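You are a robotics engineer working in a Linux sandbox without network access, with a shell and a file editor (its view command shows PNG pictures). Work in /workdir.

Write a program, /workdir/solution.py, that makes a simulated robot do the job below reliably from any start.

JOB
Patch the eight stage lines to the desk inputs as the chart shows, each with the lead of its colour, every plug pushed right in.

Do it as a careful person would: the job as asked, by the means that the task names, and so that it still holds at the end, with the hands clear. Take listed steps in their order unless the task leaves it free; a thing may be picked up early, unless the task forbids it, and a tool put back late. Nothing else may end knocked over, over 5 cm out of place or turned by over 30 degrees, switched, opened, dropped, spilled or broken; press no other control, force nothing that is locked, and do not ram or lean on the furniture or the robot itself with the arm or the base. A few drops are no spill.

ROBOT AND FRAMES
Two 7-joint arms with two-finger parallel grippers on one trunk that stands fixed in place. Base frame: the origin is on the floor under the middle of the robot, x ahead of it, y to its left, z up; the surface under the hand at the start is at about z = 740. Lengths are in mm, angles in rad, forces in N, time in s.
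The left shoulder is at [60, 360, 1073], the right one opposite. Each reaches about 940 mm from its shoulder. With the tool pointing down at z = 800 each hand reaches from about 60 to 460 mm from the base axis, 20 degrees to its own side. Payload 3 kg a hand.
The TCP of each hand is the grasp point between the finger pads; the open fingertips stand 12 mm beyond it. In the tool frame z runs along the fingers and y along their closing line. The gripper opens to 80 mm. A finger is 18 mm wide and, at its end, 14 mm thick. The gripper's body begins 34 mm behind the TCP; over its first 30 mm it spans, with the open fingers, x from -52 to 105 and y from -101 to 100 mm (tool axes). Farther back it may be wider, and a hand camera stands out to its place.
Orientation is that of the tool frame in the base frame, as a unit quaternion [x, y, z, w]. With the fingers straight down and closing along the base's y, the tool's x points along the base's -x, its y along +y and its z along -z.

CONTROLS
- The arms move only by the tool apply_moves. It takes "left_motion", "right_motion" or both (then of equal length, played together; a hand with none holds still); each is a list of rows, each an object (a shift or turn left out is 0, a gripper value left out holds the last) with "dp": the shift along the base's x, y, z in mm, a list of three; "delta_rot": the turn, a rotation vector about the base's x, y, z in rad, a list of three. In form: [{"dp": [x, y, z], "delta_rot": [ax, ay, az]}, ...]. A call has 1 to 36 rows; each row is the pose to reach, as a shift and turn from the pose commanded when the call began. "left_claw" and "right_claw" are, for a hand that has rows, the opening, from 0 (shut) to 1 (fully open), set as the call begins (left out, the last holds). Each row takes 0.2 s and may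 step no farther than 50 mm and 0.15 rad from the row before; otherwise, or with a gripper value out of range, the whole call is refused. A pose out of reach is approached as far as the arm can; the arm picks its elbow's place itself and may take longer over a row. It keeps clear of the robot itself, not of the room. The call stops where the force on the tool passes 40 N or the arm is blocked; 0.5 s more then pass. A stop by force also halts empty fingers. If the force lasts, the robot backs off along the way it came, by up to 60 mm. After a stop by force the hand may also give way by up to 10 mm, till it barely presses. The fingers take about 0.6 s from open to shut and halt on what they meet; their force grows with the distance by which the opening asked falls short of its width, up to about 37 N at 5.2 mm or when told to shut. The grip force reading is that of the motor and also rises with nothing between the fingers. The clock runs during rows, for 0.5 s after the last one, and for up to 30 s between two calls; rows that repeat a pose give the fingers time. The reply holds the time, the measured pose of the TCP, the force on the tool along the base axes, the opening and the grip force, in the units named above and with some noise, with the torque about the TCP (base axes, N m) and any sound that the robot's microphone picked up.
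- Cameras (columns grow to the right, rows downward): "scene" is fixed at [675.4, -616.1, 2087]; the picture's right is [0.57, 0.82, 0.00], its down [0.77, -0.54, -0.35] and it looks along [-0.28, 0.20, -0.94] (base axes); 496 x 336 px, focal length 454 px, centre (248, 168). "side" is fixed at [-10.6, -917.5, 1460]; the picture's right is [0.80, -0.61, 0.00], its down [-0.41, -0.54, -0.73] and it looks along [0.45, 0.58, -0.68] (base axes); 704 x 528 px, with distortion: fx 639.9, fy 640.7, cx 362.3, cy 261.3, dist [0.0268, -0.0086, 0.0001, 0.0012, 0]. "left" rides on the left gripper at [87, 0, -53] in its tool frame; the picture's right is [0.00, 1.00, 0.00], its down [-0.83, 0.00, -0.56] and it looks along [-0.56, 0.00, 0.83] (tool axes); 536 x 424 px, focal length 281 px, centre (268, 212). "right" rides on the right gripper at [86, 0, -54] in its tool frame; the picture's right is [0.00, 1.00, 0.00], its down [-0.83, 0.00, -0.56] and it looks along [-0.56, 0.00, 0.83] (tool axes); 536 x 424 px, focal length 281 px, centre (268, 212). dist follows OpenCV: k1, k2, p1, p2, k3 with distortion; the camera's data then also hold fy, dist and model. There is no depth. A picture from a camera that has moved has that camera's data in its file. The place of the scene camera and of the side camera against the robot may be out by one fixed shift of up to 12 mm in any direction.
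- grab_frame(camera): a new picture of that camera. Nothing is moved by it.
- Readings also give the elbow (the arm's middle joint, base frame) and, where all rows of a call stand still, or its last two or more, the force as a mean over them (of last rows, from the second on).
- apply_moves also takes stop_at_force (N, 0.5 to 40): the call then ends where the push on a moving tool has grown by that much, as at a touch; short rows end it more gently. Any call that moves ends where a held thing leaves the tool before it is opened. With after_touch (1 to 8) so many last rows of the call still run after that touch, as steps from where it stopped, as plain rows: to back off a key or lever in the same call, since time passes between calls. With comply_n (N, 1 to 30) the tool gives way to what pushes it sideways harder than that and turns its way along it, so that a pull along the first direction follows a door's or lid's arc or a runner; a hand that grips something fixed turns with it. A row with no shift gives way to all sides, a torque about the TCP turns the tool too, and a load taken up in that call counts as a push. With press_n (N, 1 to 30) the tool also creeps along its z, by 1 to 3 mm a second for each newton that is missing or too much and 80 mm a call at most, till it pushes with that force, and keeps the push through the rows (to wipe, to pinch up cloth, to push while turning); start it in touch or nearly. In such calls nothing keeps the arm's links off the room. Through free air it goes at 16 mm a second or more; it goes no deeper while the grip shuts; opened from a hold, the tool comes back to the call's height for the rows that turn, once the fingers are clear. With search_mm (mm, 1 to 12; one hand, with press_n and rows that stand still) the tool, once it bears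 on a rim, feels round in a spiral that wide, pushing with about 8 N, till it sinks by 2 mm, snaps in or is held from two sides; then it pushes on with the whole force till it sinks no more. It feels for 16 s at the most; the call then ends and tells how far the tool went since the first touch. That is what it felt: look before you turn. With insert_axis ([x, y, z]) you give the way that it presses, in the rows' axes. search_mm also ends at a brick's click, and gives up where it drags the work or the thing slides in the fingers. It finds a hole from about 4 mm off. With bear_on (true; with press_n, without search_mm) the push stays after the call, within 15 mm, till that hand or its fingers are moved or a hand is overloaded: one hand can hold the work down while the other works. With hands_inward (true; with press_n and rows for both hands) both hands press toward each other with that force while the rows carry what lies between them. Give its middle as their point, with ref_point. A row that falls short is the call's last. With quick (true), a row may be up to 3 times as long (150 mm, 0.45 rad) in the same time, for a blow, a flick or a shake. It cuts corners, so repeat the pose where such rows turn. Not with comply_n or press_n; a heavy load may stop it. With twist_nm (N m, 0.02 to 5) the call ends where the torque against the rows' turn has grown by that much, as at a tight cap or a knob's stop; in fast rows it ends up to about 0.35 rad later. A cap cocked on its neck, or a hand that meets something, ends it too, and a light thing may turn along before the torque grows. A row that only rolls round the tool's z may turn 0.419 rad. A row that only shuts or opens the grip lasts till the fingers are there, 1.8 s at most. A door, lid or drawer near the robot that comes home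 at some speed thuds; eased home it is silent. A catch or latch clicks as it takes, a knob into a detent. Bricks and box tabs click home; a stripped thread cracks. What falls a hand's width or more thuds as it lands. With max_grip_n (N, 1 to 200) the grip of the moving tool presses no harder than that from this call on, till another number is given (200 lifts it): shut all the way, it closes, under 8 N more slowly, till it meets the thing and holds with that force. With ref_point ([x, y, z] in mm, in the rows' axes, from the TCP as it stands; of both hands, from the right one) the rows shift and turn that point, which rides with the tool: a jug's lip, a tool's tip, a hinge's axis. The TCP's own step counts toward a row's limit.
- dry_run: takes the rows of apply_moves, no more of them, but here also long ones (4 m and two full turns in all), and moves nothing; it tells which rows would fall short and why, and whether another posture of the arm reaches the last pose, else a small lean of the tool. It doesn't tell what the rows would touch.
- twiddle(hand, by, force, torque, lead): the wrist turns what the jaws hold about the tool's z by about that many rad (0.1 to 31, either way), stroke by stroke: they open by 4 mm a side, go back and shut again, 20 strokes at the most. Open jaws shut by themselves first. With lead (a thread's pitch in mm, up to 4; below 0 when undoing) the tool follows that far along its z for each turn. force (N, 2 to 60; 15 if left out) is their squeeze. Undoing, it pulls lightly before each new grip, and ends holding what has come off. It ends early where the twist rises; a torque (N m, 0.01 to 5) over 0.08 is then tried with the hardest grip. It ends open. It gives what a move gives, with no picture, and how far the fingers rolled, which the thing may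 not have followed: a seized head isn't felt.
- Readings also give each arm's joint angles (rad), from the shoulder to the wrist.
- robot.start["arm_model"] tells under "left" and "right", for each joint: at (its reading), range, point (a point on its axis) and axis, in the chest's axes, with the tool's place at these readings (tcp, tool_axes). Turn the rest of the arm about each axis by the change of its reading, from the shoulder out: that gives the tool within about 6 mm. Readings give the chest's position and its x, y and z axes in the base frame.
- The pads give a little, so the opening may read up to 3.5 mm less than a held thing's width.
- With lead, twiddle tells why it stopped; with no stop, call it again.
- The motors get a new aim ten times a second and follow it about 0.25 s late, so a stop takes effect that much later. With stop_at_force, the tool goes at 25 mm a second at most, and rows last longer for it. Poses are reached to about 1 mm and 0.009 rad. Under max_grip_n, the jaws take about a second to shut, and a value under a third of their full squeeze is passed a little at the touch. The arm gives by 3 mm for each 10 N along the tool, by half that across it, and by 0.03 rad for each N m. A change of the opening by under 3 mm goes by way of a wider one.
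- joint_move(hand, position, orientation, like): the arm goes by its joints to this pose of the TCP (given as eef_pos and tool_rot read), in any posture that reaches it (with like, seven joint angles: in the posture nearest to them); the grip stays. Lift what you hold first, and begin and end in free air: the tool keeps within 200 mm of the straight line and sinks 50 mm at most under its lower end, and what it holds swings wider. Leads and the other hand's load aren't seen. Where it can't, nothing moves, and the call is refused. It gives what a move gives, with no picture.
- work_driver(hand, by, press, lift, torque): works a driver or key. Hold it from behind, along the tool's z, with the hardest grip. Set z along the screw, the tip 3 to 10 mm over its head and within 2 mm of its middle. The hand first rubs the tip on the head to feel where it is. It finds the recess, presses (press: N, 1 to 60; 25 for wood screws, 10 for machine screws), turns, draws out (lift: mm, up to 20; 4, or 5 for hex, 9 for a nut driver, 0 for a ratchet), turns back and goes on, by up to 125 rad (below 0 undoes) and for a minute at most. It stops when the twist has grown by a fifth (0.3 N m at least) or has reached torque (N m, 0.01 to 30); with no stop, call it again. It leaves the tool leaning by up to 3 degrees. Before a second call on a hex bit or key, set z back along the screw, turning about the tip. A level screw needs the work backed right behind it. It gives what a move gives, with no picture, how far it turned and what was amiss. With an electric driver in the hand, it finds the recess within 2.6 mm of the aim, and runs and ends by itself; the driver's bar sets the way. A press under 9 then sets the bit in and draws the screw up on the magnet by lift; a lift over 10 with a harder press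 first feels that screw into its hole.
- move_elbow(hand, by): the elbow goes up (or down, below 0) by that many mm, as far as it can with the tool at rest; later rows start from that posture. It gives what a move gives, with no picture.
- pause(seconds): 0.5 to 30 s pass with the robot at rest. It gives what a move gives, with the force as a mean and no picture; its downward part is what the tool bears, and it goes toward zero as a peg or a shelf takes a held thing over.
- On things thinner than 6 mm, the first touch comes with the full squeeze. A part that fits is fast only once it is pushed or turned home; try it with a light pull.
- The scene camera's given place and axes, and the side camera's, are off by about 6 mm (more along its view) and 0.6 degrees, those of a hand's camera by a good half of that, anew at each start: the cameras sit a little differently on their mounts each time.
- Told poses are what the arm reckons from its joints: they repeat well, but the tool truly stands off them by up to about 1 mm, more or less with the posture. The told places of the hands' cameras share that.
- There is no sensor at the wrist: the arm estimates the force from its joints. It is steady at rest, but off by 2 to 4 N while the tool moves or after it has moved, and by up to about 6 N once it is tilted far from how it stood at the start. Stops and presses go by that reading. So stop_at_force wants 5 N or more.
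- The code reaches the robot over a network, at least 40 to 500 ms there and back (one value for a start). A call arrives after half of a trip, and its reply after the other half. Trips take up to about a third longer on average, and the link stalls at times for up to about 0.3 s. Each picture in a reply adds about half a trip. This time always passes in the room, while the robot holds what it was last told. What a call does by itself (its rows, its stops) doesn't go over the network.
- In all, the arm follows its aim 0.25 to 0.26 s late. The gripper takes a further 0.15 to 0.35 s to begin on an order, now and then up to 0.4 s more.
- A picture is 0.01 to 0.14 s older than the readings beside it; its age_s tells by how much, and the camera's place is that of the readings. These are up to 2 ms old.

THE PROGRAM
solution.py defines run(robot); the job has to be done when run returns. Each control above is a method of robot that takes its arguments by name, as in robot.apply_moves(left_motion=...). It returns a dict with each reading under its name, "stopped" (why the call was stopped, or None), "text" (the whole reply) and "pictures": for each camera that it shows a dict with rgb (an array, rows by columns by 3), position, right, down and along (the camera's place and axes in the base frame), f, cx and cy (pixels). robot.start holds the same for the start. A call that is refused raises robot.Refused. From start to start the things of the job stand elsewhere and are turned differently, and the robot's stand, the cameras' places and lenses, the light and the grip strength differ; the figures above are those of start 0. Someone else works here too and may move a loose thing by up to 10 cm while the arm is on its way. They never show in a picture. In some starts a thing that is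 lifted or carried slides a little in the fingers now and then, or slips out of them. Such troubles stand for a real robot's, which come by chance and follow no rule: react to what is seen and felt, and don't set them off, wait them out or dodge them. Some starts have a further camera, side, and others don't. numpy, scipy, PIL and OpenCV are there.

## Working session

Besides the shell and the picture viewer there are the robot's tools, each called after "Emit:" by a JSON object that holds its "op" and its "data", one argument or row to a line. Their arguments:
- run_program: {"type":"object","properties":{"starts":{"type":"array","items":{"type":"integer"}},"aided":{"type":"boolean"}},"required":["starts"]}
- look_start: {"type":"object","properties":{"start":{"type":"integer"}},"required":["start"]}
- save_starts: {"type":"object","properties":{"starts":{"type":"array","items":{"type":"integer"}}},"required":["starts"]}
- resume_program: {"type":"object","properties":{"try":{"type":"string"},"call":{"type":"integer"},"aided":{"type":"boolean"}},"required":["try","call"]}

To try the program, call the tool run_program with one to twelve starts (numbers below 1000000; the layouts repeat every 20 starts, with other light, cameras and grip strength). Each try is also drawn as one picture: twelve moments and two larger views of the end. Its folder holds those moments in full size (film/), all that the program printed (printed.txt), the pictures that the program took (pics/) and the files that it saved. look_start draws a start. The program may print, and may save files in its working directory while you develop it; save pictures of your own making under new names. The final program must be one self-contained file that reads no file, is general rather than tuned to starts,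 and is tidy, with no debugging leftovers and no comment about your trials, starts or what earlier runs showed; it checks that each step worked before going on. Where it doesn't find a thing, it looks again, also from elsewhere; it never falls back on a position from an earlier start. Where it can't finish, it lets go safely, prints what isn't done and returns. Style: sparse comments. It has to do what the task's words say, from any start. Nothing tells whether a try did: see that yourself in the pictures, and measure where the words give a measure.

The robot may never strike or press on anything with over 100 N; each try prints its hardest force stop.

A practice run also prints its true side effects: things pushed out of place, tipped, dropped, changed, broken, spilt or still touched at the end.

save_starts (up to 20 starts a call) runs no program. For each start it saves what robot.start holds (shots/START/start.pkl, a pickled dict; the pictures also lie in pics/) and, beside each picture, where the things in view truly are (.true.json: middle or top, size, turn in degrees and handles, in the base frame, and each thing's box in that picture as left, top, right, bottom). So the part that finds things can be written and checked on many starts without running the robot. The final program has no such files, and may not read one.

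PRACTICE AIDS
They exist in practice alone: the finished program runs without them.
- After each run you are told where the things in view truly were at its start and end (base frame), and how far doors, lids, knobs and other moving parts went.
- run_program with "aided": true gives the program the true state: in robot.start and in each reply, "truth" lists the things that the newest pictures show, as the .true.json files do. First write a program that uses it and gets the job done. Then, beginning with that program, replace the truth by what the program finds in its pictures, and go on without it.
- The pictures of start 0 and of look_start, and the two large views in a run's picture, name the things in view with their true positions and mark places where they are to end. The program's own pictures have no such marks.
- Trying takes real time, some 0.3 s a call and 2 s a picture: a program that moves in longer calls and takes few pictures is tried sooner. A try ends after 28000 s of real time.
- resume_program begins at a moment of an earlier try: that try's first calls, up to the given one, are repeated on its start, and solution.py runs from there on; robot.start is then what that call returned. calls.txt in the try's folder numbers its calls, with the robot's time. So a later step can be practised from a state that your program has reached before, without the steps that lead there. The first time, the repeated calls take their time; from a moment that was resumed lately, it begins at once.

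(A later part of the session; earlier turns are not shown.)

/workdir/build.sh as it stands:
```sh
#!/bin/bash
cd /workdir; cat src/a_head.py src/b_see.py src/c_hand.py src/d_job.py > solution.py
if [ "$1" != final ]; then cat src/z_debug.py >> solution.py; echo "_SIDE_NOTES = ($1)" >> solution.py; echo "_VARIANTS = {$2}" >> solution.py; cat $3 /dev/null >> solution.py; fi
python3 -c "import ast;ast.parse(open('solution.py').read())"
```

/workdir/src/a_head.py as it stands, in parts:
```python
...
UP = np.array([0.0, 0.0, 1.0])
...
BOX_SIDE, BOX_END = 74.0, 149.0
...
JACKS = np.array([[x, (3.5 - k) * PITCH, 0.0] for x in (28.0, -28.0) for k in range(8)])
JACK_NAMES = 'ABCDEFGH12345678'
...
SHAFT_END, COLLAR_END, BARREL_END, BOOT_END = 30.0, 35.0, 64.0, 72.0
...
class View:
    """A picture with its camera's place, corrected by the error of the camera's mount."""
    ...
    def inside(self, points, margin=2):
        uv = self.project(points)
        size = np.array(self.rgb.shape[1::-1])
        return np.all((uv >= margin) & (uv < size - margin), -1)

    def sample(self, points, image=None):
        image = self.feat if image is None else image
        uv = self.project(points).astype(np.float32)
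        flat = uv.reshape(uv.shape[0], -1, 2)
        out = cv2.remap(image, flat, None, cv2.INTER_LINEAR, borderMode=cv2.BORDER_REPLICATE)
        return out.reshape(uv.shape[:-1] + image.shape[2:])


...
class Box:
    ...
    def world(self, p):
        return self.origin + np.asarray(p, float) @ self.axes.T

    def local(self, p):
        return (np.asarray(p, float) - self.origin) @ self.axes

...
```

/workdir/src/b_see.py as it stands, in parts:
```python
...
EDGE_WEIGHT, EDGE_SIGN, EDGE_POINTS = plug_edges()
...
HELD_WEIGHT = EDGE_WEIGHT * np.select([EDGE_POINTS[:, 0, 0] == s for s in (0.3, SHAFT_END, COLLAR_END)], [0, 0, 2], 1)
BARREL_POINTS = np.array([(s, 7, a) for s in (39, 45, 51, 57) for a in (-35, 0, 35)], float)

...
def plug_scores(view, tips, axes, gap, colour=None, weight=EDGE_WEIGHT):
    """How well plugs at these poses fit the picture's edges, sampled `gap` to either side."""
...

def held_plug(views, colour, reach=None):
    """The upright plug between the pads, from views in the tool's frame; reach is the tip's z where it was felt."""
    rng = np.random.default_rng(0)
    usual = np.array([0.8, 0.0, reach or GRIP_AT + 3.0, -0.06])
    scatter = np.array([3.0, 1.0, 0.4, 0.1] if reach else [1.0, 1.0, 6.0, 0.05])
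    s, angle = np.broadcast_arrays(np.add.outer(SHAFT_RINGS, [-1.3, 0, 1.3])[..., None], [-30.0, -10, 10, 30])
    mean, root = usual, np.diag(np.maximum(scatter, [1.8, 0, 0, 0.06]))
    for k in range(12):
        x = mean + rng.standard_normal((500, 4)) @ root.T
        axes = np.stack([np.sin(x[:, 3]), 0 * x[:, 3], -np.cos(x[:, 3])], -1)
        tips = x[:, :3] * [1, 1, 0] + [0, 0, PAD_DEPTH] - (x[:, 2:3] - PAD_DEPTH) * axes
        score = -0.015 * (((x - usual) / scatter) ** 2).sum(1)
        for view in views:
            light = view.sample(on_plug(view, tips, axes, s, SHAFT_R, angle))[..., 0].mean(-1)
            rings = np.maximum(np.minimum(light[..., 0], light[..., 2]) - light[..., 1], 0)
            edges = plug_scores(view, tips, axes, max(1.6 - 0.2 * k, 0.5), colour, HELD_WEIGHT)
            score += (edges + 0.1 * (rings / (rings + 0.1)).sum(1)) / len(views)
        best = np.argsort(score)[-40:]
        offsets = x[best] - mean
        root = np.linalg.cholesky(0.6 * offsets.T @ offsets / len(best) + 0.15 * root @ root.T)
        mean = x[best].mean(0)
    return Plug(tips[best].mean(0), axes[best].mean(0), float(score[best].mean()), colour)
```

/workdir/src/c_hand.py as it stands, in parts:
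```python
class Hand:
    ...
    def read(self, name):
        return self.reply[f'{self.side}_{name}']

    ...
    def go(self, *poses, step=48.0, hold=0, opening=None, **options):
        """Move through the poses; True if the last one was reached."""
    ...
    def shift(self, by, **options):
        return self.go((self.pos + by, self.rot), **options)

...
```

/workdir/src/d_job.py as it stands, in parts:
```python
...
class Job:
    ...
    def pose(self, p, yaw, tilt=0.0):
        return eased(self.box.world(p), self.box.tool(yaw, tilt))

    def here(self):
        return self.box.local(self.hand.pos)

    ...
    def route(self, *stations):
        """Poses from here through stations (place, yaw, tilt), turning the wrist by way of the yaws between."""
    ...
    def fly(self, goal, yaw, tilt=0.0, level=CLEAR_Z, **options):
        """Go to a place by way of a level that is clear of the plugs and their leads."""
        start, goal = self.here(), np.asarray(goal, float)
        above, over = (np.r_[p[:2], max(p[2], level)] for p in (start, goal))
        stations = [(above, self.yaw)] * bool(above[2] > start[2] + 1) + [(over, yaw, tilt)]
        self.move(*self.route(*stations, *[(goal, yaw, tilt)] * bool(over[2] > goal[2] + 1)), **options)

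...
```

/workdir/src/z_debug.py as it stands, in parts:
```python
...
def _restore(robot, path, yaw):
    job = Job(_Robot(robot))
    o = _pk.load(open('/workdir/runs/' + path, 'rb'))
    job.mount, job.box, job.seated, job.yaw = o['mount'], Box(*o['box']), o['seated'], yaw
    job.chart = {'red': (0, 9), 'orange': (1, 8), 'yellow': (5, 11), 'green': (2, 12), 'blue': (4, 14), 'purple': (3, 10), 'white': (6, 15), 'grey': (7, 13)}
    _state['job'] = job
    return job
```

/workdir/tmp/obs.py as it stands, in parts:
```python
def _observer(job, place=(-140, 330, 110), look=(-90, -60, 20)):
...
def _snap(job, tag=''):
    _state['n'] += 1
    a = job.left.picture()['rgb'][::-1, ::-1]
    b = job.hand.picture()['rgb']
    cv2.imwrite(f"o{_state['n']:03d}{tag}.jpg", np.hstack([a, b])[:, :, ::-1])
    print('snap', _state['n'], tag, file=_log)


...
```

View /workdir/tmp/o.png

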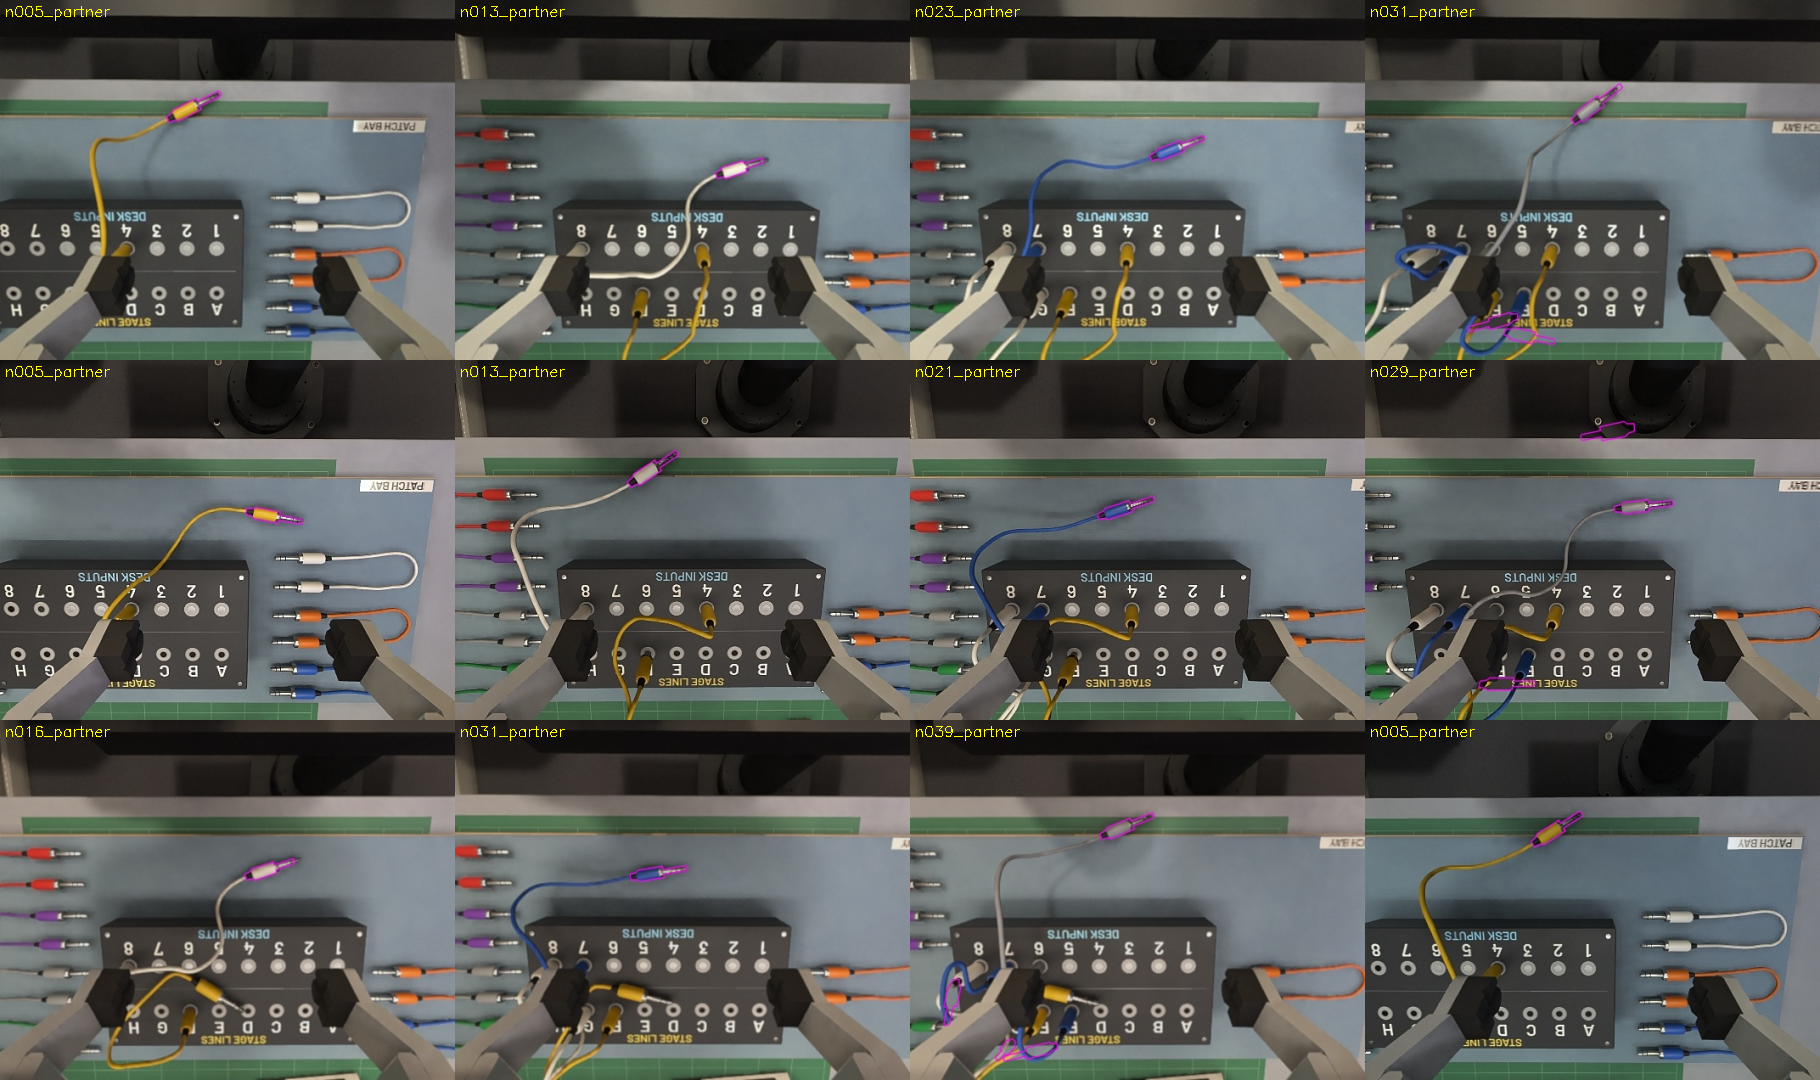

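View /workdir/tmp/o2.png

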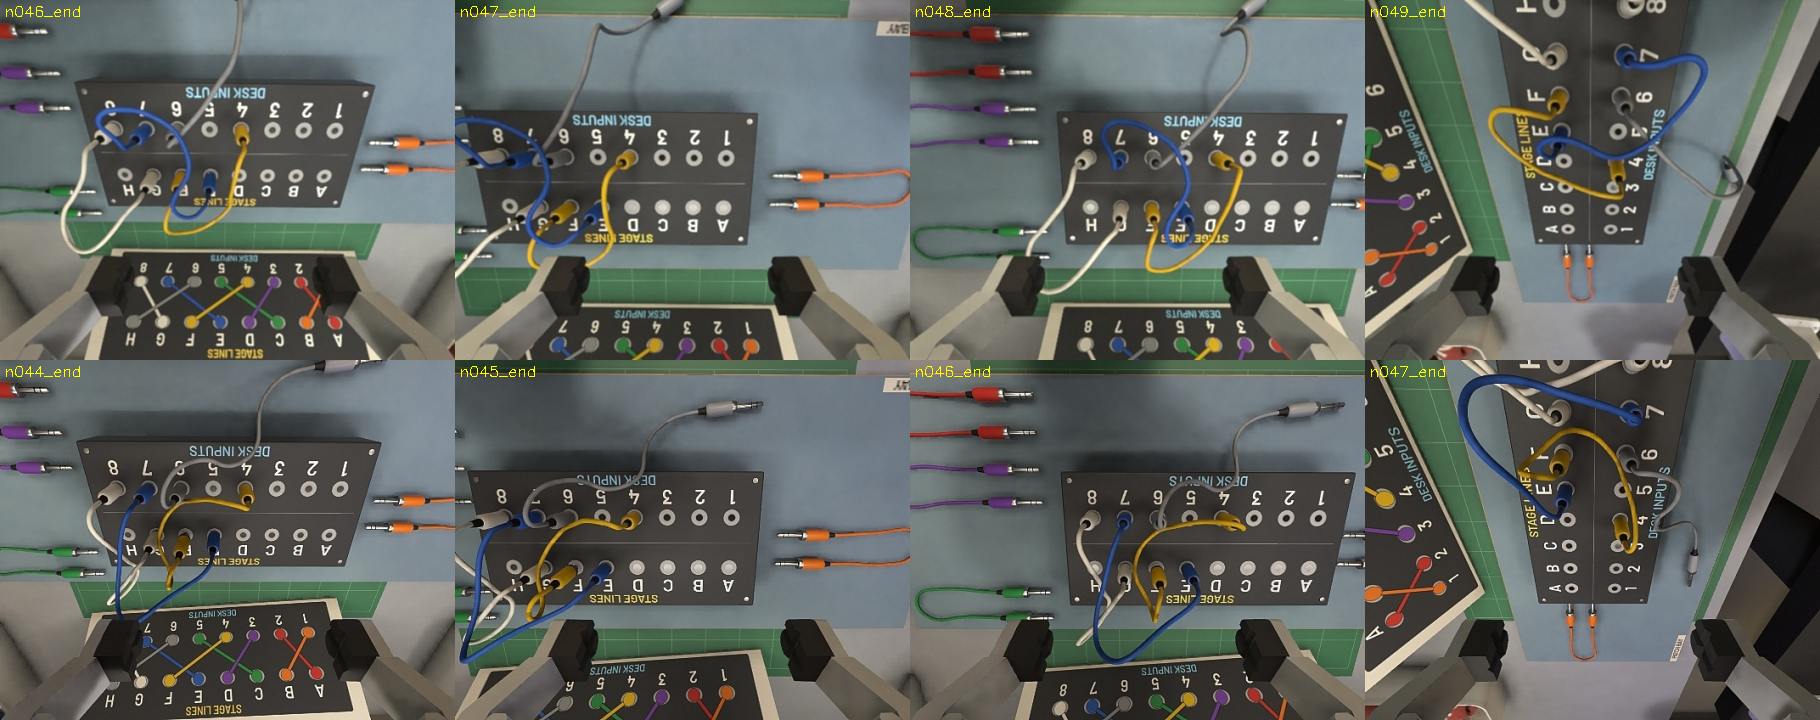

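```bash
cd /workdir && python3 - <<'E'
import json,glob
for s in range(20):
    f=glob.glob(f'shots/{s}/pics/*.true.json')
    best=None
    for g in f:
        t=json.load(open(g))
        if s==0 and best is None: print(g,str(t)[:300])
        t=t if isinstance(t,list) else t.get('things',t)
        m=[x.get('middle') for x in t if x.get('name','')=='red plug' and x.get('middle')]
        if len(m)==2: best=[round(min(a[0] for a in m)+156),round(m[0][1]+235)]
        if best is None:
            m=[x.get('middle') for x in t if x.get('name','')=='green plug' and x.get('middle')]
            if len(m)==2: best=[round(min(a[0] for a in m)-78),round(m[0][1]+235)]
        if best is None and s==0: best=0
    print(s,best, 'side' if glob.glob(f'shots/{s}/pics/*side.png') else '',end='; ')
E
python3 - <<'E'
import pickle,numpy as np
np.set_printoptions(precision=1,suppress=True)
s=pickle.load(open('/workdir/shots/0/start.pkl','rb'))
print()
m=s['arm_model']['right']
print({k:(v if k!='joints' else None) for k,v in m.items()} if isinstance(m,dict) else m)
if isinstance(m,dict):
    for j in m.get('joints',[]): print(j)
E
```

```text
shots/0/pics/000_side.true.json {'time_s': 0.0, 'things': [{'name': 'red patch lead', 'centre': [325.0, -631.0, 752.0], 'corners': [[306.0, -568.0, 756.0], [306.0, -679.0, 751.0], [342.0, -677.0, 751.0], [344.0, -568.0, 756.0]], 'top_z': 756.0, 'box': [390, 408, 471, 492]}, {'name': 'red plug', 'centre': [306.0, -534.0, 756.0], 's
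0 0 side; 1 None side; 2 None side; 3 None side; 4 None side; 5 None side; 6 None side; 7 None side; 8 None side; 9 None side; 10 None side; 11 None side; 12 None side; 13 None side; 14 None side; 15 None side; 16 None side; 17 None side; 18 None side; 19 None side; 
{'at': [-0.05603, -0.92084, -0.08796, 2.77752, -0.07295, 1.28404, -0.08901], 'range': [[-2.86234, 2.86234], [-1.72788, 1.72788], [-2.86234, 2.86234], [0.10472, 3.03687], [-2.86234, 2.86234], [-0.57596, 3.12414], [-3.64774, 2.07694]], 'point': [[60.0, -360.0, 0.0], [60.0, -360.0, 0.0], [-191.2, -345.9, 191.2], [-141.9, -355.9, 256.7], [247.6, -396.6, 226.8], [247.6, -396.6, 226.8], [335.2, -404.4, 119.8]], 'axis': [[0.0, 0.0, 1.0], [0.0559, 0.9984, 0.0], [-0.7948, 0.0445, 0.6052], [0.1088, 0.9916, 0.0699], [0.9553, -0.0848, -0.2832], [0.0884, 0.9961, 0.0], [-0.0004, 0.0, -1.0]], 'slides': [False, False, False, False, False, False, False], 'tcp': [335.2, -404.4, 19.8], 'tool_axes': [[-1.0, -0.0005, 0.0004], [-0.0005, 1.0, 0.0], [-0.0004, 0.0, -1.0]]}
```

```bash
cd /workdir && python3 - <<'E'
import json,glob
for s in range(20):
    best=None
    for g in glob.glob(f'shots/{s}/pics/*.true.json'):
        t=json.load(open(g))['things']
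        for name,dx,dy in (('red plug',156,235),('green plug',-78,235),('blue plug',-78,-235)):
            m=[x['centre'] for x in t if x['name']==name]
            if len(m)==2: best=[round(min(a[0] for a in m)+dx),round(m[0][1]+dy)]
    print(s,best,end='; ')
print(set(x['name'] for x in json.load(open('shots/0/pics/000_side.true.json'))['things']))
E
```

```text
0 [462, -327]; 1 [460, -234]; 2 [460, -334]; 3 [460, -184]; 4 [510, -184]; 5 [510, -184]; 6 [510, -284]; 7 [510, -234]; 8 [510, -334]; 9 [510, -284]; 10 [460, -234]; 11 [459, -238]; 12 [460, -184]; 13 [562, -286]; 14 [460, -184]; 15 [460, -234]; 16 [512, -381]; 17 [561, -265]; 18 [510, -184]; 19 [460, -234]; {'blue patch lead', 'purple plug', 'blue plug', 'red patch lead', 'orange plug', 'red plug', 'yellow patch lead', 'purple patch lead', 'orange patch lead', 'green patch lead', 'green plug'}
```

```bash
cd /workdir && sed -n 136,143p runs/011_start16/calls.txt; grep -n "#13[6-9]\|#14[01]" runs/011_start16/log.txt | cut -c1-150; sed -i 's/np.hstack(\[a, b\])/np.hstack([a[40:360, 100:500], cv2.resize(b, (404, 320))])/' tmp/obs.py; cat > mm.py <<'E'
import sys,cv2,numpy as np
out,cols,sc=sys.argv[1],int(sys.argv[2]),float(sys.argv[3])
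ims=[]
for f in sys.argv[4:]:
    im=cv2.imread(f); im=cv2.resize(im,None,fx=sc,fy=sc,interpolation=cv2.INTER_AREA)
    cv2.putText(im,f.split('/')[-1][:-4],(4,13),0,0.45,(0,255,255),1); ims.append(im)
h=max(i.shape[0] for i in ims); w=max(i.shape[1] for i in ims)
ims=[cv2.copyMakeBorder(i,0,h-i.shape[0],0,w-i.shape[1],0) for i in ims]
while len(ims)%cols: ims.append(ims[0]*0)
cv2.imwrite(out,np.vstack([np.hstack(ims[i:i+cols]) for i in range(0,len(ims),cols)]))
E
cat tmp/obs.py > tmp/x2.py; cat >> tmp/x2.py <<'E'


def run(robot):
    if robot.start['right_gripper_width'] < 15:
        job = _restore(robot, '011_start16/n027_pick.pkl', 132.6)
        _observer(job, (-250, 250, 130), (-110, -80, 60))
        _snap(job)
        x0, y0, z0 = job.here()
        for st in (([x0+5, y0, 40], 140, 0), ([x0 + 15, y0, 100], 150, 0), ([x0 + 30, y0+10, 160], 150, 0), ([-135, y0, 160], 110, 10), ([-135, y0-10, 160], 70, 20),([-135, y0-30, 140], 30, 30), ([-135, -79, 100], 0, 36), ([-135, -79, 60], 0, 36)):
            job.hand.go(*job.route(st), stop_at_force=8)
            _snap(job)
    else:
        job = _restore(robot, '011_start16/n026_partner.pkl', 0)
        _observer(job, (-250, 150, 60), (-28, -119, 0))
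        job.fly(JACKS[15] + [0, 0, 62], 90, opening=26)
        job.hand.go(job.pose(JACKS[15] + [0, 0, 29], 90), stop_at_force=20)
        job.hand.go(opening=0, max_grip_n=200)
        _snap(job)
        for k in range(7):
            job.hand.shift(3 * UP, hold=2)
            if k%2: _snap(job)
        job.hand.shift(20 * UP)
        _snap(job)
E
./build.sh "" "" tmp/x2.py
```

```text
136 255.0 s apply_moves
137 256.4 s apply_moves
138 258.8 s apply_moves
139 260.3 s apply_moves
140 262.4 s apply_moves
141 262.6 s grab_frame
142 264.0 s apply_moves
143 268.2 s joint_move
142:    #136 apply_moves t=255.0 real=530 rows=1 p=[ -27.  -117.2   68.8] F=[-0.2, 0.0, -0.7] w=13.1 q=[1.0, 0.3, -1.2, 2.6, 0.6, 0.5, -0.7]
143:    #137 apply_moves t=256.4 real=534 rows=1 p=[ -26.5 -118.    50.9] F=[-1.0, -0.4, 0.9] w=13.1 q=[0.9, 0.3, -1.1, 2.6, 0.7, 0.5, -0.8]
145:    #138 apply_moves t=258.8 real=542 rows=8 p=[ -25.5 -118.    30.5] F=[0.2, 2.0, 13.3] w=13.1 q=[0.8, 0.4, -1.0, 2.5, 0.8, 0.5, -0.9] heard: sna
147:    #139 apply_moves t=260.3 real=546 rows=4 p=[ -27.1 -117.7   30.8] F=[-0.9, -0.2, 0.0] w=19.8 q=[0.8, 0.4, -1.0, 2.6, 0.8, 0.5, -0.9]
148:    #140 apply_moves t=262.4 real=549 rows=3 p=[ -27.2 -118.1  130.6] F=[-0.9, -1.3, -0.2] w=19.8 q=[1.5, 0.3, -1.8, 2.6, 0.6, 0.7, -0.7]
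```

Emit:
{"op": "resume_program", "data": {
  "try": "011_start16",
  "call": 151
}}

```text
start 16: the program ran to its end; ended at 315 s after 29 calls; force stops 0; side effects: patch white lead a is still touched; patch white lead is still touched; picture: runs/014_start16/film.png
truly, at the start (base frame, mm): red patch lead middle [373.0, -685.0, 752.0]; red plug middle [355.0, -588.0, 756.0], turned 0.0 degrees; red plug middle [393.0, -588.0, 756.0], turned -180.0 degrees; orange patch lead middle [530.0, -50.0, 752.0]; orange plug middle [512.0, -146.0, 756.0], turned -179.0 degrees; orange plug middle [550.0, -146.0, 756.0], turned -1.0 degrees; green patch lead middle [608.0, -685.0, 752.0]; green plug middle [589.0, -588.0, 756.0], turned -2.0 degrees; green plug middle [627.0, -588.0, 756.0], turned -1.0 degrees; purple patch lead middle [452.0, -685.0, 752.0]; purple plug middle [433.0, -588.0, 756.0], turned 180.0 degrees; purple plug middle [471.0, -588.0, 756.0], turned 0.0 degrees; blue patch lead middle [609.0, -50.0, 752.0]; blue plug middle [590.0, -146.0, 756.0], turned 0.0 degrees; blue plug middle [628.0, -146.0, 756.0], turned 180.0 degrees; yellow patch lead middle [374.0, -49.0, 752.0]
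truly, at the end (base frame, mm): red patch lead middle [373.0, -685.0, 752.0]; red plug middle [355.0, -588.0, 756.0], turned 0.0 degrees; red plug middle [393.0, -588.0, 756.0], turned -180.0 degrees; orange patch lead middle [530.0, -50.0, 752.0]; orange plug middle [512.0, -146.0, 756.0], turned -180.0 degrees; orange plug middle [550.0, -146.0, 756.0], turned -180.0 degrees; green patch lead middle [608.0, -685.0, 752.0]; green plug middle [589.0, -588.0, 756.0], turned -1.0 degrees; green plug middle [627.0, -588.0, 756.0], turned -1.0 degrees; purple patch lead middle [452.0, -685.0, 752.0]; purple plug middle [433.0, -588.0, 756.0], turned -180.0 degrees; purple plug middle [471.0, -588.0, 756.0], turned 0.0 degrees; blue patch lead middle [609.0, -50.0, 752.0]; blue plug middle [590.0, -146.0, 756.0], turned 0.0 degrees; blue plug middle [628.0, -146.0, 756.0], turned 180.0 degrees; yellow patch lead middle [540.0, -387.0, 856.0]
```

Emit:
{"op": "resume_program", "data": {
  "try": "011_start16",
  "call": 144
}}

```text
start 16: the program ran to its end; ended at 301 s after 24 calls; force stops 0; side effects: patch white lead b is still touched; patch white lead is still touched; picture: runs/015_start16/film.png
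truly, at the start (base frame, mm): red patch lead middle [373.0, -685.0, 752.0]; red plug middle [355.0, -588.0, 756.0], turned 0.0 degrees; red plug middle [393.0, -588.0, 756.0], turned -180.0 degrees; orange patch lead middle [530.0, -50.0, 752.0]; orange plug middle [512.0, -146.0, 756.0], turned -179.0 degrees; orange plug middle [550.0, -146.0, 756.0], turned -1.0 degrees; green patch lead middle [608.0, -685.0, 752.0]; green plug middle [589.0, -588.0, 756.0], turned -2.0 degrees; green plug middle [627.0, -588.0, 756.0], turned -1.0 degrees; purple patch lead middle [452.0, -685.0, 752.0]; purple plug middle [433.0, -588.0, 756.0], turned 180.0 degrees; purple plug middle [471.0, -588.0, 756.0], turned 0.0 degrees; blue patch lead middle [609.0, -50.0, 752.0]; blue plug middle [590.0, -146.0, 756.0], turned 0.0 degrees; blue plug middle [628.0, -146.0, 756.0], turned 180.0 degrees; yellow patch lead middle [374.0, -49.0, 752.0]
truly, at the end (base frame, mm): red patch lead middle [373.0, -685.0, 752.0]; red plug middle [355.0, -588.0, 756.0], turned -2.0 degrees; red plug middle [393.0, -588.0, 756.0], turned -178.0 degrees; orange patch lead middle [530.0, -50.0, 752.0]; orange plug middle [512.0, -146.0, 756.0], turned 5.0 degrees; orange plug middle [550.0, -146.0, 756.0], turned 177.0 degrees; green patch lead middle [608.0, -685.0, 752.0]; green plug middle [589.0, -588.0, 756.0], turned -3.0 degrees; green plug middle [627.0, -588.0, 756.0], turned -177.0 degrees; purple patch lead middle [452.0, -685.0, 752.0]; purple plug middle [433.0, -588.0, 756.0], turned -53.0 degrees; purple plug middle [471.0, -588.0, 756.0], turned -176.0 degrees; blue patch lead middle [609.0, -50.0, 752.0]; blue plug middle [590.0, -146.0, 756.0], turned 2.0 degrees; blue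 plug middle [628.0, -146.0, 756.0], turned 179.0 degrees; yellow patch lead middle [540.0, -387.0, 856.0]
```

```bash
cd /workdir; grep '#' runs/014_start16/log.txt | cut -c1-220; grep '#' runs/015_start16/log.txt | cut -c1-220; python3 mm.py tmp/o.png 3 0.75 runs/014_start16/o0*.jpg runs/015_start16/o0*.jpg
```

```text
    #3 apply_moves t=292.2 real=32 rows=2 p=[-172.3  -32.    39.9] F=[-0.9, -0.3, -0.3] w=13.1 q=[0.1, -0.2, -0.3, 3.0, -0.1, 0.5, -2.5]
    #5 apply_moves t=296.0 real=44 rows=2 p=[-162.8  -32.    99.9] F=[-1.6, 0.1, 0.0] w=13.1 q=[0.1, -0.4, -0.3, 3.0, -0.2, 0.7, -2.6]
    #7 apply_moves t=299.9 real=58 rows=2 p=[-147.9  -21.5  160.2] F=[-1.8, -0.2, 0.4] w=13.1 q=[0.1, -0.6, -0.3, 3.0, -0.2, 0.8, -2.6]
    #9 apply_moves t=302.5 real=66 rows=6 p=[-135.8  -31.9  159.5] F=[-0.2, 0.5, -1.1] w=13.1 q=[-0.1, -0.6, 0.0, 3.0, -0.2, 0.7, -1.8]
    #11 apply_moves t=305.0 real=76 rows=6 p=[-135.3  -41.8  160. ] F=[-0.6, -0.1, -0.3] w=13.1 q=[-0.3, -0.5, 0.3, 2.9, -0.3, 0.9, -1.1]
    #13 apply_moves t=307.8 real=85 rows=7 p=[-135.5  -61.5  140.4] F=[0.2, 1.0, 0.0] w=13.1 q=[-0.4, -0.2, 0.4, 2.6, -0.2, 1.1, -0.5]
    #15 apply_moves t=311.0 real=95 rows=6 p=[-135.2  -79.5  100. ] F=[0.3, -0.6, 0.8] w=13.1 q=[-0.5, 0.0, 0.3, 2.5, -0.1, 1.2, -0.1]
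    #17 apply_moves t=313.9 real=107 rows=1 p=[-135.2  -78.9   60.3] F=[-0.8, 0.6, 1.9] w=13.1 q=[-0.5, 0.1, 0.3, 2.5, -0.2, 1.1, -0.1]
    #2 apply_moves t=279.4 real=485 rows=16 p=[ -27.7 -119.4   62.9] F=[-3.2, -0.2, 2.6] w=26.2 q=[0.0, 0.1, -0.3, 2.6, 0.1, 0.5, -1.9]
    #3 apply_moves t=281.4 real=490 rows=1 p=[ -27.7 -119.3   29.1] F=[-0.3, -0.3, 2.6] w=25.6 q=[0.0, 0.2, -0.3, 2.6, 0.2, 0.4, -2.0]
    #4 apply_moves t=287.1 real=504 rows=1 p=[ -27.9 -119.2   29.5] F=[-0.7, 1.7, 2.0] w=13.8 q=[0.0, 0.2, -0.3, 2.6, 0.2, 0.4, -2.0]
    #6 apply_moves t=289.1 real=512 rows=3 p=[ -28.1 -118.9   29.5] F=[-1.7, 1.0, -5.8] w=13.8 q=[0.0, 0.2, -0.3, 2.6, 0.2, 0.4, -2.0]
    #7 apply_moves t=290.4 real=516 rows=3 p=[ -28.  -119.3   32.9] F=[-3.3, 2.6, -6.4] w=15.4 q=[0.0, 0.2, -0.3, 2.6, 0.1, 0.4, -2.0]
    #9 apply_moves t=292.3 real=523 rows=3 p=[ -27.8 -119.4   35.2] F=[-3.0, 1.4, -7.4] w=13.4 q=[0.0, 0.2, -0.3, 2.6, 0.1, 0.4, -2.0]
    #10 apply_moves t=293.6 real=527 rows=3 p=[ -27.7 -118.7   39. ] F=[-3.3, 2.6, -5.5] w=14.7 q=[0.0, 0.2, -0.3, 2.6, 0.1, 0.4, -2.0]
    #12 apply_moves t=295.6 real=535 rows=3 p=[ -28.  -118.5   41. ] F=[-0.4, 2.6, -3.1] w=13.1 q=[0.0, 0.2, -0.3, 2.6, 0.1, 0.4, -2.0]
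    #13 apply_moves t=296.9 real=540 rows=3 p=[ -27.6 -118.6   43.1] F=[-2.6, 2.1, -10.4] w=13.1 q=[0.0, 0.2, -0.3, 2.6, 0.1, 0.4, -1.9]
    #15 apply_moves t=298.8 real=546 rows=3 p=[ -27.5 -118.7   45.9] F=[-2.2, 2.9, -11.5] w=13.1 q=[0.0, 0.2, -0.3, 2.6, 0.1, 0.4, -1.9]
    #16 apply_moves t=299.7 real=549 rows=1 p=[ -27.1 -119.7   69.8] F=[-1.9, 1.2, 0.0] w=13.1 q=[0.0, 0.1, -0.3, 2.6, 0.1, 0.5, -1.9] heard: pop
```

View /workdir/tmp/o.png

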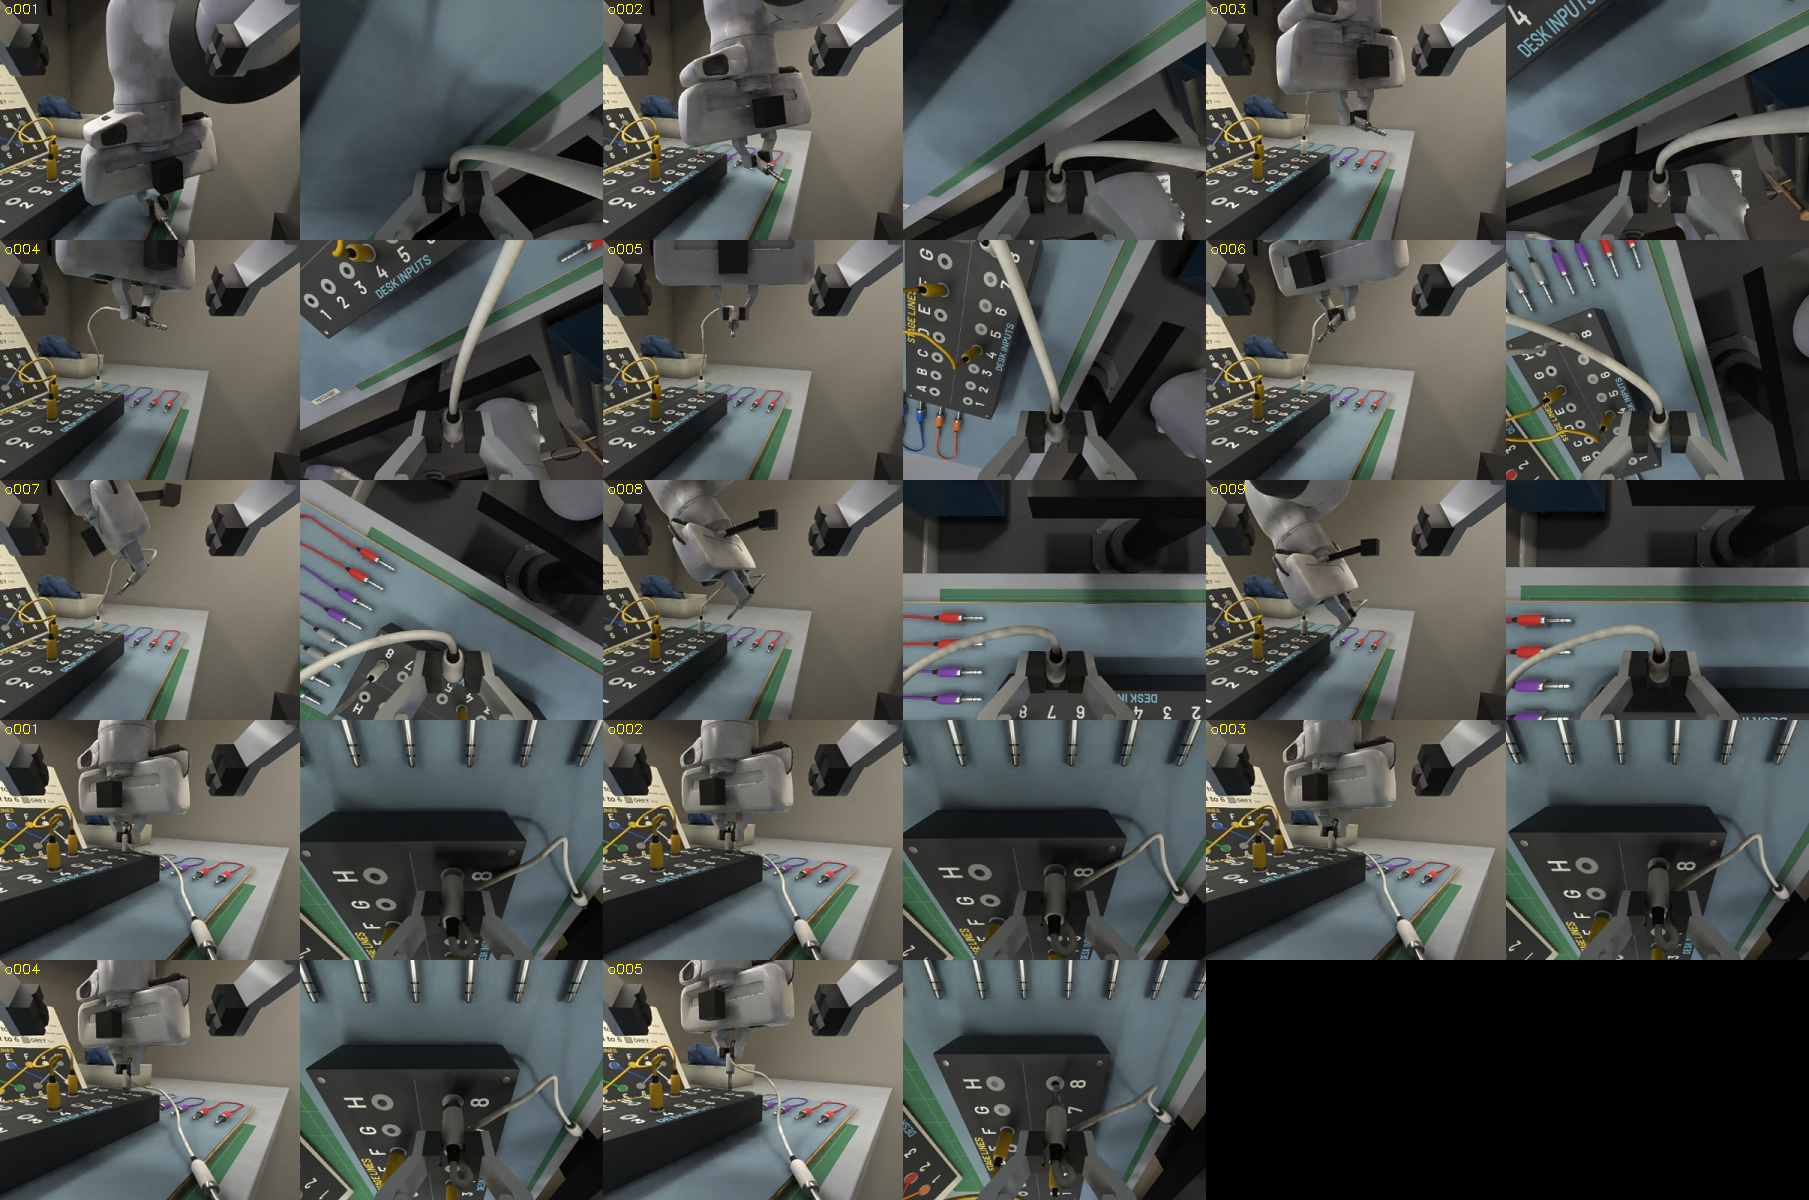

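```bash
cd /workdir && cp -r src tmp/src_011 && cat >> src/a_head.py <<'E'


def panel_print(view, box, margin=0):
    """The lettering and rings of the box's panel as seen from above, 1 mm a pixel, and where it is in view."""
    x, y = np.mgrid[6 - BOX_SIDE - margin:BOX_SIDE + margin - 5, 6 - BOX_END - margin:BOX_END + margin - 5]
    grid = box.world(np.stack([x, y, 0 * x - 1], -1))
    light = np.ascontiguousarray(view.sample(grid)[..., 0])
    detail = cv2.GaussianBlur(light, (0, 0), 0.7) - cv2.GaussianBlur(light, (0, 0), 3.0)
    seen = view.inside(grid, 4).astype(np.float32)
    return np.clip(detail, -0.25, 0.25) * seen, seen


def match_panel(view, box, template, margin, yaws):
    """Where the panel's print lies best, near the box's last place; returns (likeness up to 1, box)."""
    def summit(a, b, c):
        return 0.5 * (a - c) / min(a - 2 * b + c, -1e-9)

    found = []
    for yaw in yaws:
        turned = Box(box.origin, box.yaw + yaw)
        image, seen = panel_print(view, turned, margin)
        shown = np.maximum(cv2.matchTemplate(seen, template ** 2, cv2.TM_CCORR), 0.25 * (template ** 2).sum())
        like = cv2.matchTemplate(image, template, cv2.TM_CCORR) / shown
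        i, j = np.add(np.unravel_index(np.argmax(like[1:-1, 1:-1]), np.subtract(like.shape, 2)), 1)
        shift = np.clip([summit(*like[i - 1:i + 2, j]), summit(*like[i, j - 1:j + 2])], -1, 1) + [i, j] - margin
        found.append(np.r_[like[i, j], turned.world([*shift, 0]), turned.yaw])
    found = np.array(found)
    k = 1 + np.argmax(found[1:-1, 0])
    at = k + np.clip(summit(*found[k - 1:k + 2, 0]), -1, 1)
    best = [np.interp(at, np.arange(len(found)), column) for column in found.T]
    return best[0], Box(best[1:4], best[4])
E
cat >> src/b_see.py <<'E'


def standing_out(views, jack, colour):
    """How well the views show a plug of this colour in the jack, and by how much it stands out of it."""
    lifts = np.arange(-4, 24, 0.5)
    tips, axes = jack + np.outer(lifts - SHAFT_END, UP), np.tile(UP, (len(lifts), 1))
    scores = [plug_scores(view, tips, axes, 1.0, colour, SEATED_WEIGHT) for view in views
              if view.inside(jack + np.outer([0, 55], UP), 12).all()]
    if not scores:
        return 0.0, 0.0
    score = np.mean(sorted(scores, key=np.max)[-2:], 0)
    return score.max(), lifts[np.argmax(score)]
E
python3 - <<'E'
import re
p='/workdir/src/b_see.py'
s=open(p).read()
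s=s.replace("BARREL_POINTS = np.array(","SEATED_WEIGHT = EDGE_WEIGHT * np.select([EDGE_POINTS[:, 0, 0] <= SHAFT_END, EDGE_POINTS[:, 0, 0] == COLLAR_END], [0, 3], 1)\nBARREL_POINTS = np.array(")
s=s.replace("\n\n\n\ndef held_plug","\n\n\ndef held_plug")
open(p,'w').write(s)
E
cat > t9.py <<'E'
import sys,glob,pickle,json,time
exec(open('src/a_head.py').read()+open('src/b_see.py').read())
np.set_printoptions(precision=1,suppress=True,linewidth=200)
def pic(f):
    d=json.load(open(f[:-4]+'.json')); d['rgb']=cv2.imread(f)[:,:,::-1]; return d
run=sys.argv[1]
fs=sorted(glob.glob(f'runs/{run}/n*.pkl'))
o=pickle.load(open(fs[0],'rb')); mount=o['mount']; box=Box(*o['box'])
ps=sorted(glob.glob(f'runs/{run}/pics/*_right.png'))[1:9]
views=[View(pic(f),mount) for f in ps]
pr=[panel_print(v,box) for v in views]
template=np.nanmedian([np.where(s>0,i,np.nan) for i,s in pr],0).astype(np.float32)
template=np.nan_to_num(template)
cv2.imwrite('tmp/o.png',template*400+128)
for f in fs:
    if 'held' in f and len(sys.argv)<3: continue
    o=pickle.load(open(f,'rb')); v=View(o['pictures']['right'],mount)
    if 'held' in f: continue
    t=time.time(); like,b=match_panel(v,box,template,6,np.arange(-1.5,1.6,0.5)); t=time.time()-t
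    seen=panel_print(v,box)[1].mean()
    out=f"{f.split('/')[-1][:-4]} seen {seen:.2f} like {like:.2f} {box.local(b.origin)[:2]} {b.yaw-box.yaw:.2f}"
    if like<0.4 and seen>.25:
        like,b=match_panel(v,box,template,120,np.arange(-40,41,2)); out+=f" WIDE {like:.2f} {box.local(b.origin)[:2]} {b.yaw-box.yaw:.2f}"
    print(out)
ends=[pickle.load(open(f,'rb')) for f in fs if 'end' in f]
vs=[View(o['pictures']['right'],mount) for o in ends]
for j,c in ends[0]['seated'].items():
    print(JACK_NAMES[j],c,[tuple(np.round(standing_out([v],box.world(JACKS[j]),c),2).tolist()) for v in vs],np.round(standing_out(vs,box.world(JACKS[j]),c),2).tolist())
E
python3 t9.py 011_start16 2>&1 | awk 'NR<=34 || /\[\(/' ; python3 t9.py 011_start0 | tail -22; python3 t9.py 011_start13 | tail -11
```

```text
[ WARN:0@0.619] global loadsave.cpp:1063 imwrite_ Unsupported depth image for selected encoder is fallbacked to CV_8U.
n001_lead seen 0.59 like 0.66 [ 0.7 -1.2] 0.04
n002_pick seen 0.62 like 0.43 [ 1.1 -3.4] -0.30
n005_partner seen 0.97 like 0.76 [ 0.7 -0.8] -0.02
n006_pick seen 0.02 like 0.01 [1.  0.8] 0.35
n008_TROUBLE seen 1.00 like 0.57 [-0.6  0.6] 0.11
n009_partner seen 0.97 like 0.76 [ 0.8 -0.6] -0.01
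n010_pick seen 0.68 like 0.78 [0.1 0.6] 0.00
n011_TROUBLE seen 0.68 like 0.77 [0.1 0.5] -0.02
n014_partner seen 0.97 like 0.74 [ 0.7 -0.7] -0.02
n015_pick seen 0.32 like 0.99 [1.  0.2] -0.00
n017_TROUBLE seen 1.00 like 0.57 [-0.2  0.7] -0.04
n018_partner seen 0.97 like 0.78 [ 0.9 -0.3] -0.03
n019_pick seen 0.74 like 0.72 [0.3 0.8] 0.08
n022_lead seen 0.56 like 0.90 [ 0.4 -1.1] -0.19
n023_pick seen 0.64 like 0.62 [ 0.1 -3.1] -0.22
n026_partner seen 1.00 like 0.77 [ 0.8 -0.1] -0.02
n027_pick seen 0.01 like 0.04 [-3.7  0.1] -0.44
n028_TROUBLE seen 1.00 like 0.02 [1.5 3.8] -1.42 WIDE 0.66 [-72.4 -10.3] -29.66
n029_partner seen 1.00 like 0.04 [ 1.8 -6. ] -0.68 WIDE 0.70 [-71.8 -10.7] -29.69
n030_pick seen 0.41 like 0.11 [5.8 3.8] -0.02 WIDE 0.68 [-72.2 -10.5] -29.75
n032_TROUBLE seen 1.00 like 0.04 [2.8 5.9] -1.50 WIDE 0.54 [-106.3  -69.3] -29.65
n033_partner seen 1.00 like 0.02 [-3.3 -5.2] -1.50 WIDE 0.69 [-71.4 -10.8] -29.68
n034_pick seen 0.67 like 0.04 [6. 3.] 0.03 WIDE 0.61 [-72.  -10.1] -29.72
n035_TROUBLE seen 0.51 like 0.03 [0.4 1.7] -1.04 WIDE 0.35 [-105.3  -68.5] -29.71
n036_partner seen 1.00 like 0.02 [ 3.1 -6. ] -0.19 WIDE 0.70 [-71.5 -10.6] -29.69
n037_pick seen 0.67 like 0.04 [6.  2.7] -0.35 WIDE 0.63 [-72.  -10.2] -29.73
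n038_TROUBLE seen 0.42 like 0.05 [ 2. -5.] 0.63 WIDE 0.41 [-71.9  -9.8] -29.67
n039_TROUBLE seen 0.60 like 0.03 [-0.8 -6. ] 0.62 WIDE 0.54 [-72.5  -9. ] -29.68
n040_lead seen 0.56 like 0.04 [5.8 0.8] -1.50 WIDE 0.87 [-72.3 -11.8] -29.68
n041_pick seen 0.68 like 0.04 [ 6.2 -5.8] 1.50 WIDE 0.46 [-73.8 -13.4] -29.76
n042_TROUBLE seen 0.00 like 0.00 [-5.1 -4.9] -1.00
n043_lead seen 0.52 like 0.06 [6.  0.7] -1.50 WIDE 0.86 [-72.3 -11.8] -29.69
n044_pick seen 0.51 like 0.06 [-0.3 -5.5] 1.42 WIDE 0.62 [-58.1  13. ] -29.46
4 yellow [(0.1, 12.0), (-0.17, 11.0), (-0.05, 2.5), (-0.14, 1.0)] [0.0, 12.0]
F yellow [(-0.37, -4.0), (-0.38, 23.5), (-0.35, 19.0), (-0.32, 23.5)] [-0.34, 20.0]
8 white [(-0.13, 11.0), (0.0, 0.0), (-0.2, -4.0), (0.0, 0.0)] [-0.17, -0.5]
n043_pick seen 0.26 like 0.52 [0.1 0.3] 0.34
n044_TROUBLE seen 0.26 like 0.52 [-0.1  0.3] 0.39
n045_partner seen 1.00 like 0.66 [ 0.3 -0.6] -0.07
n046_pick seen 0.26 like 0.53 [0.1 0.2] 0.16
n047_TROUBLE seen 0.26 like 0.53 [0.2 0.2] 0.11
n048_partner seen 1.00 like 0.68 [ 0.7 -0.3] 0.01
n049_pick seen 0.27 like 0.54 [-0.2  0.3] 0.43
n050_TROUBLE seen 0.27 like 0.54 [-0.2  0.3] 0.34
n051_partner seen 1.00 like 0.66 [ 0.3 -0.4] -0.08
n052_pick seen 0.27 like 0.54 [-0.   0.4] 0.40
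n053_TROUBLE seen 0.27 like 0.54 [0.  0.4] 0.33
n054_end seen 1.00 like 0.77 [ 0.4 -0.2] -0.01
n055_end seen 1.00 like 0.78 [ 0.2 -0.5] -0.03
n056_end seen 1.00 like 0.76 [0.1 0. ] -0.00
n057_end seen 0.91 like 0.78 [0.  0.2] 0.02
4 yellow [(-0.02, 4.5), (-0.02, -4.0), (-0.07, -4.0), (-0.08, -4.0)] [-0.02, -4.0]
F yellow [(-0.12, 2.0), (0.35, 0.5), (0.23, 2.0), (0.36, -3.0)] [0.32, -3.0]
8 white [(0.27, 12.0), (0.0, 0.0), (0.4, 1.0), (0.0, 0.0)] [0.31, 1.0]
G white [(0.14, 17.5), (0.31, 2.5), (0.18, 12.5), (0.25, 1.0)] [0.26, 1.5]
7 blue [(0.23, 1.5), (0.28, 1.5), (0.12, -4.0), (0.25, -4.0)] [0.21, 1.0]
E blue [(0.19, 1.5), (0.19, 1.0), (0.16, 2.0), (0.32, -3.0)] [0.24, -2.5]
6 grey [(0.27, -3.5), (0.39, -1.5), (0.02, -4.0), (0.09, 0.0)] [0.32, -3.0]
n044_end seen 1.00 like 0.72 [ 0.5 -0.3] -0.04
n045_end seen 1.00 like 0.71 [ 0.3 -0.1] -0.12
n046_end seen 1.00 like 0.69 [ 0.2 -0.3] -0.00
n047_end seen 0.91 like 0.75 [-0.1  0.1] -0.01
4 yellow [(0.49, 2.0), (0.43, 1.0), (0.25, 6.0), (0.51, -1.5)] [0.46, -1.0]
F yellow [(0.61, 10.5), (0.64, 10.5), (0.56, 10.0), (0.57, 11.0)] [0.63, 10.5]
8 white [(0.53, 1.5), (0.0, 0.0), (0.48, 4.0), (0.0, 0.0)] [0.48, 2.0]
G white [(0.28, 1.5), (0.32, 0.0), (0.51, 1.5), (0.44, 3.5)] [0.47, 1.5]
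7 blue [(0.48, 0.0), (0.32, -0.5), (0.35, 2.5), (0.28, 0.5)] [0.39, 0.0]
E blue [(0.46, 0.5), (0.5, 0.5), (0.35, -3.5), (0.41, -4.0)] [0.48, 0.5]
6 grey [(0.39, 1.0), (0.49, 1.5), (0.19, -4.0), (0.47, -1.0)] [0.46, -1.5][ WARN:0@0.519] global loadsave.cpp:1063 imwrite_ Unsupported depth image for selected encoder is fallbacked to CV_8U.
[ WARN:0@0.414] global loadsave.cpp:1063 imwrite_ Unsupported depth image for selected encoder is fallbacked to CV_8U.
```

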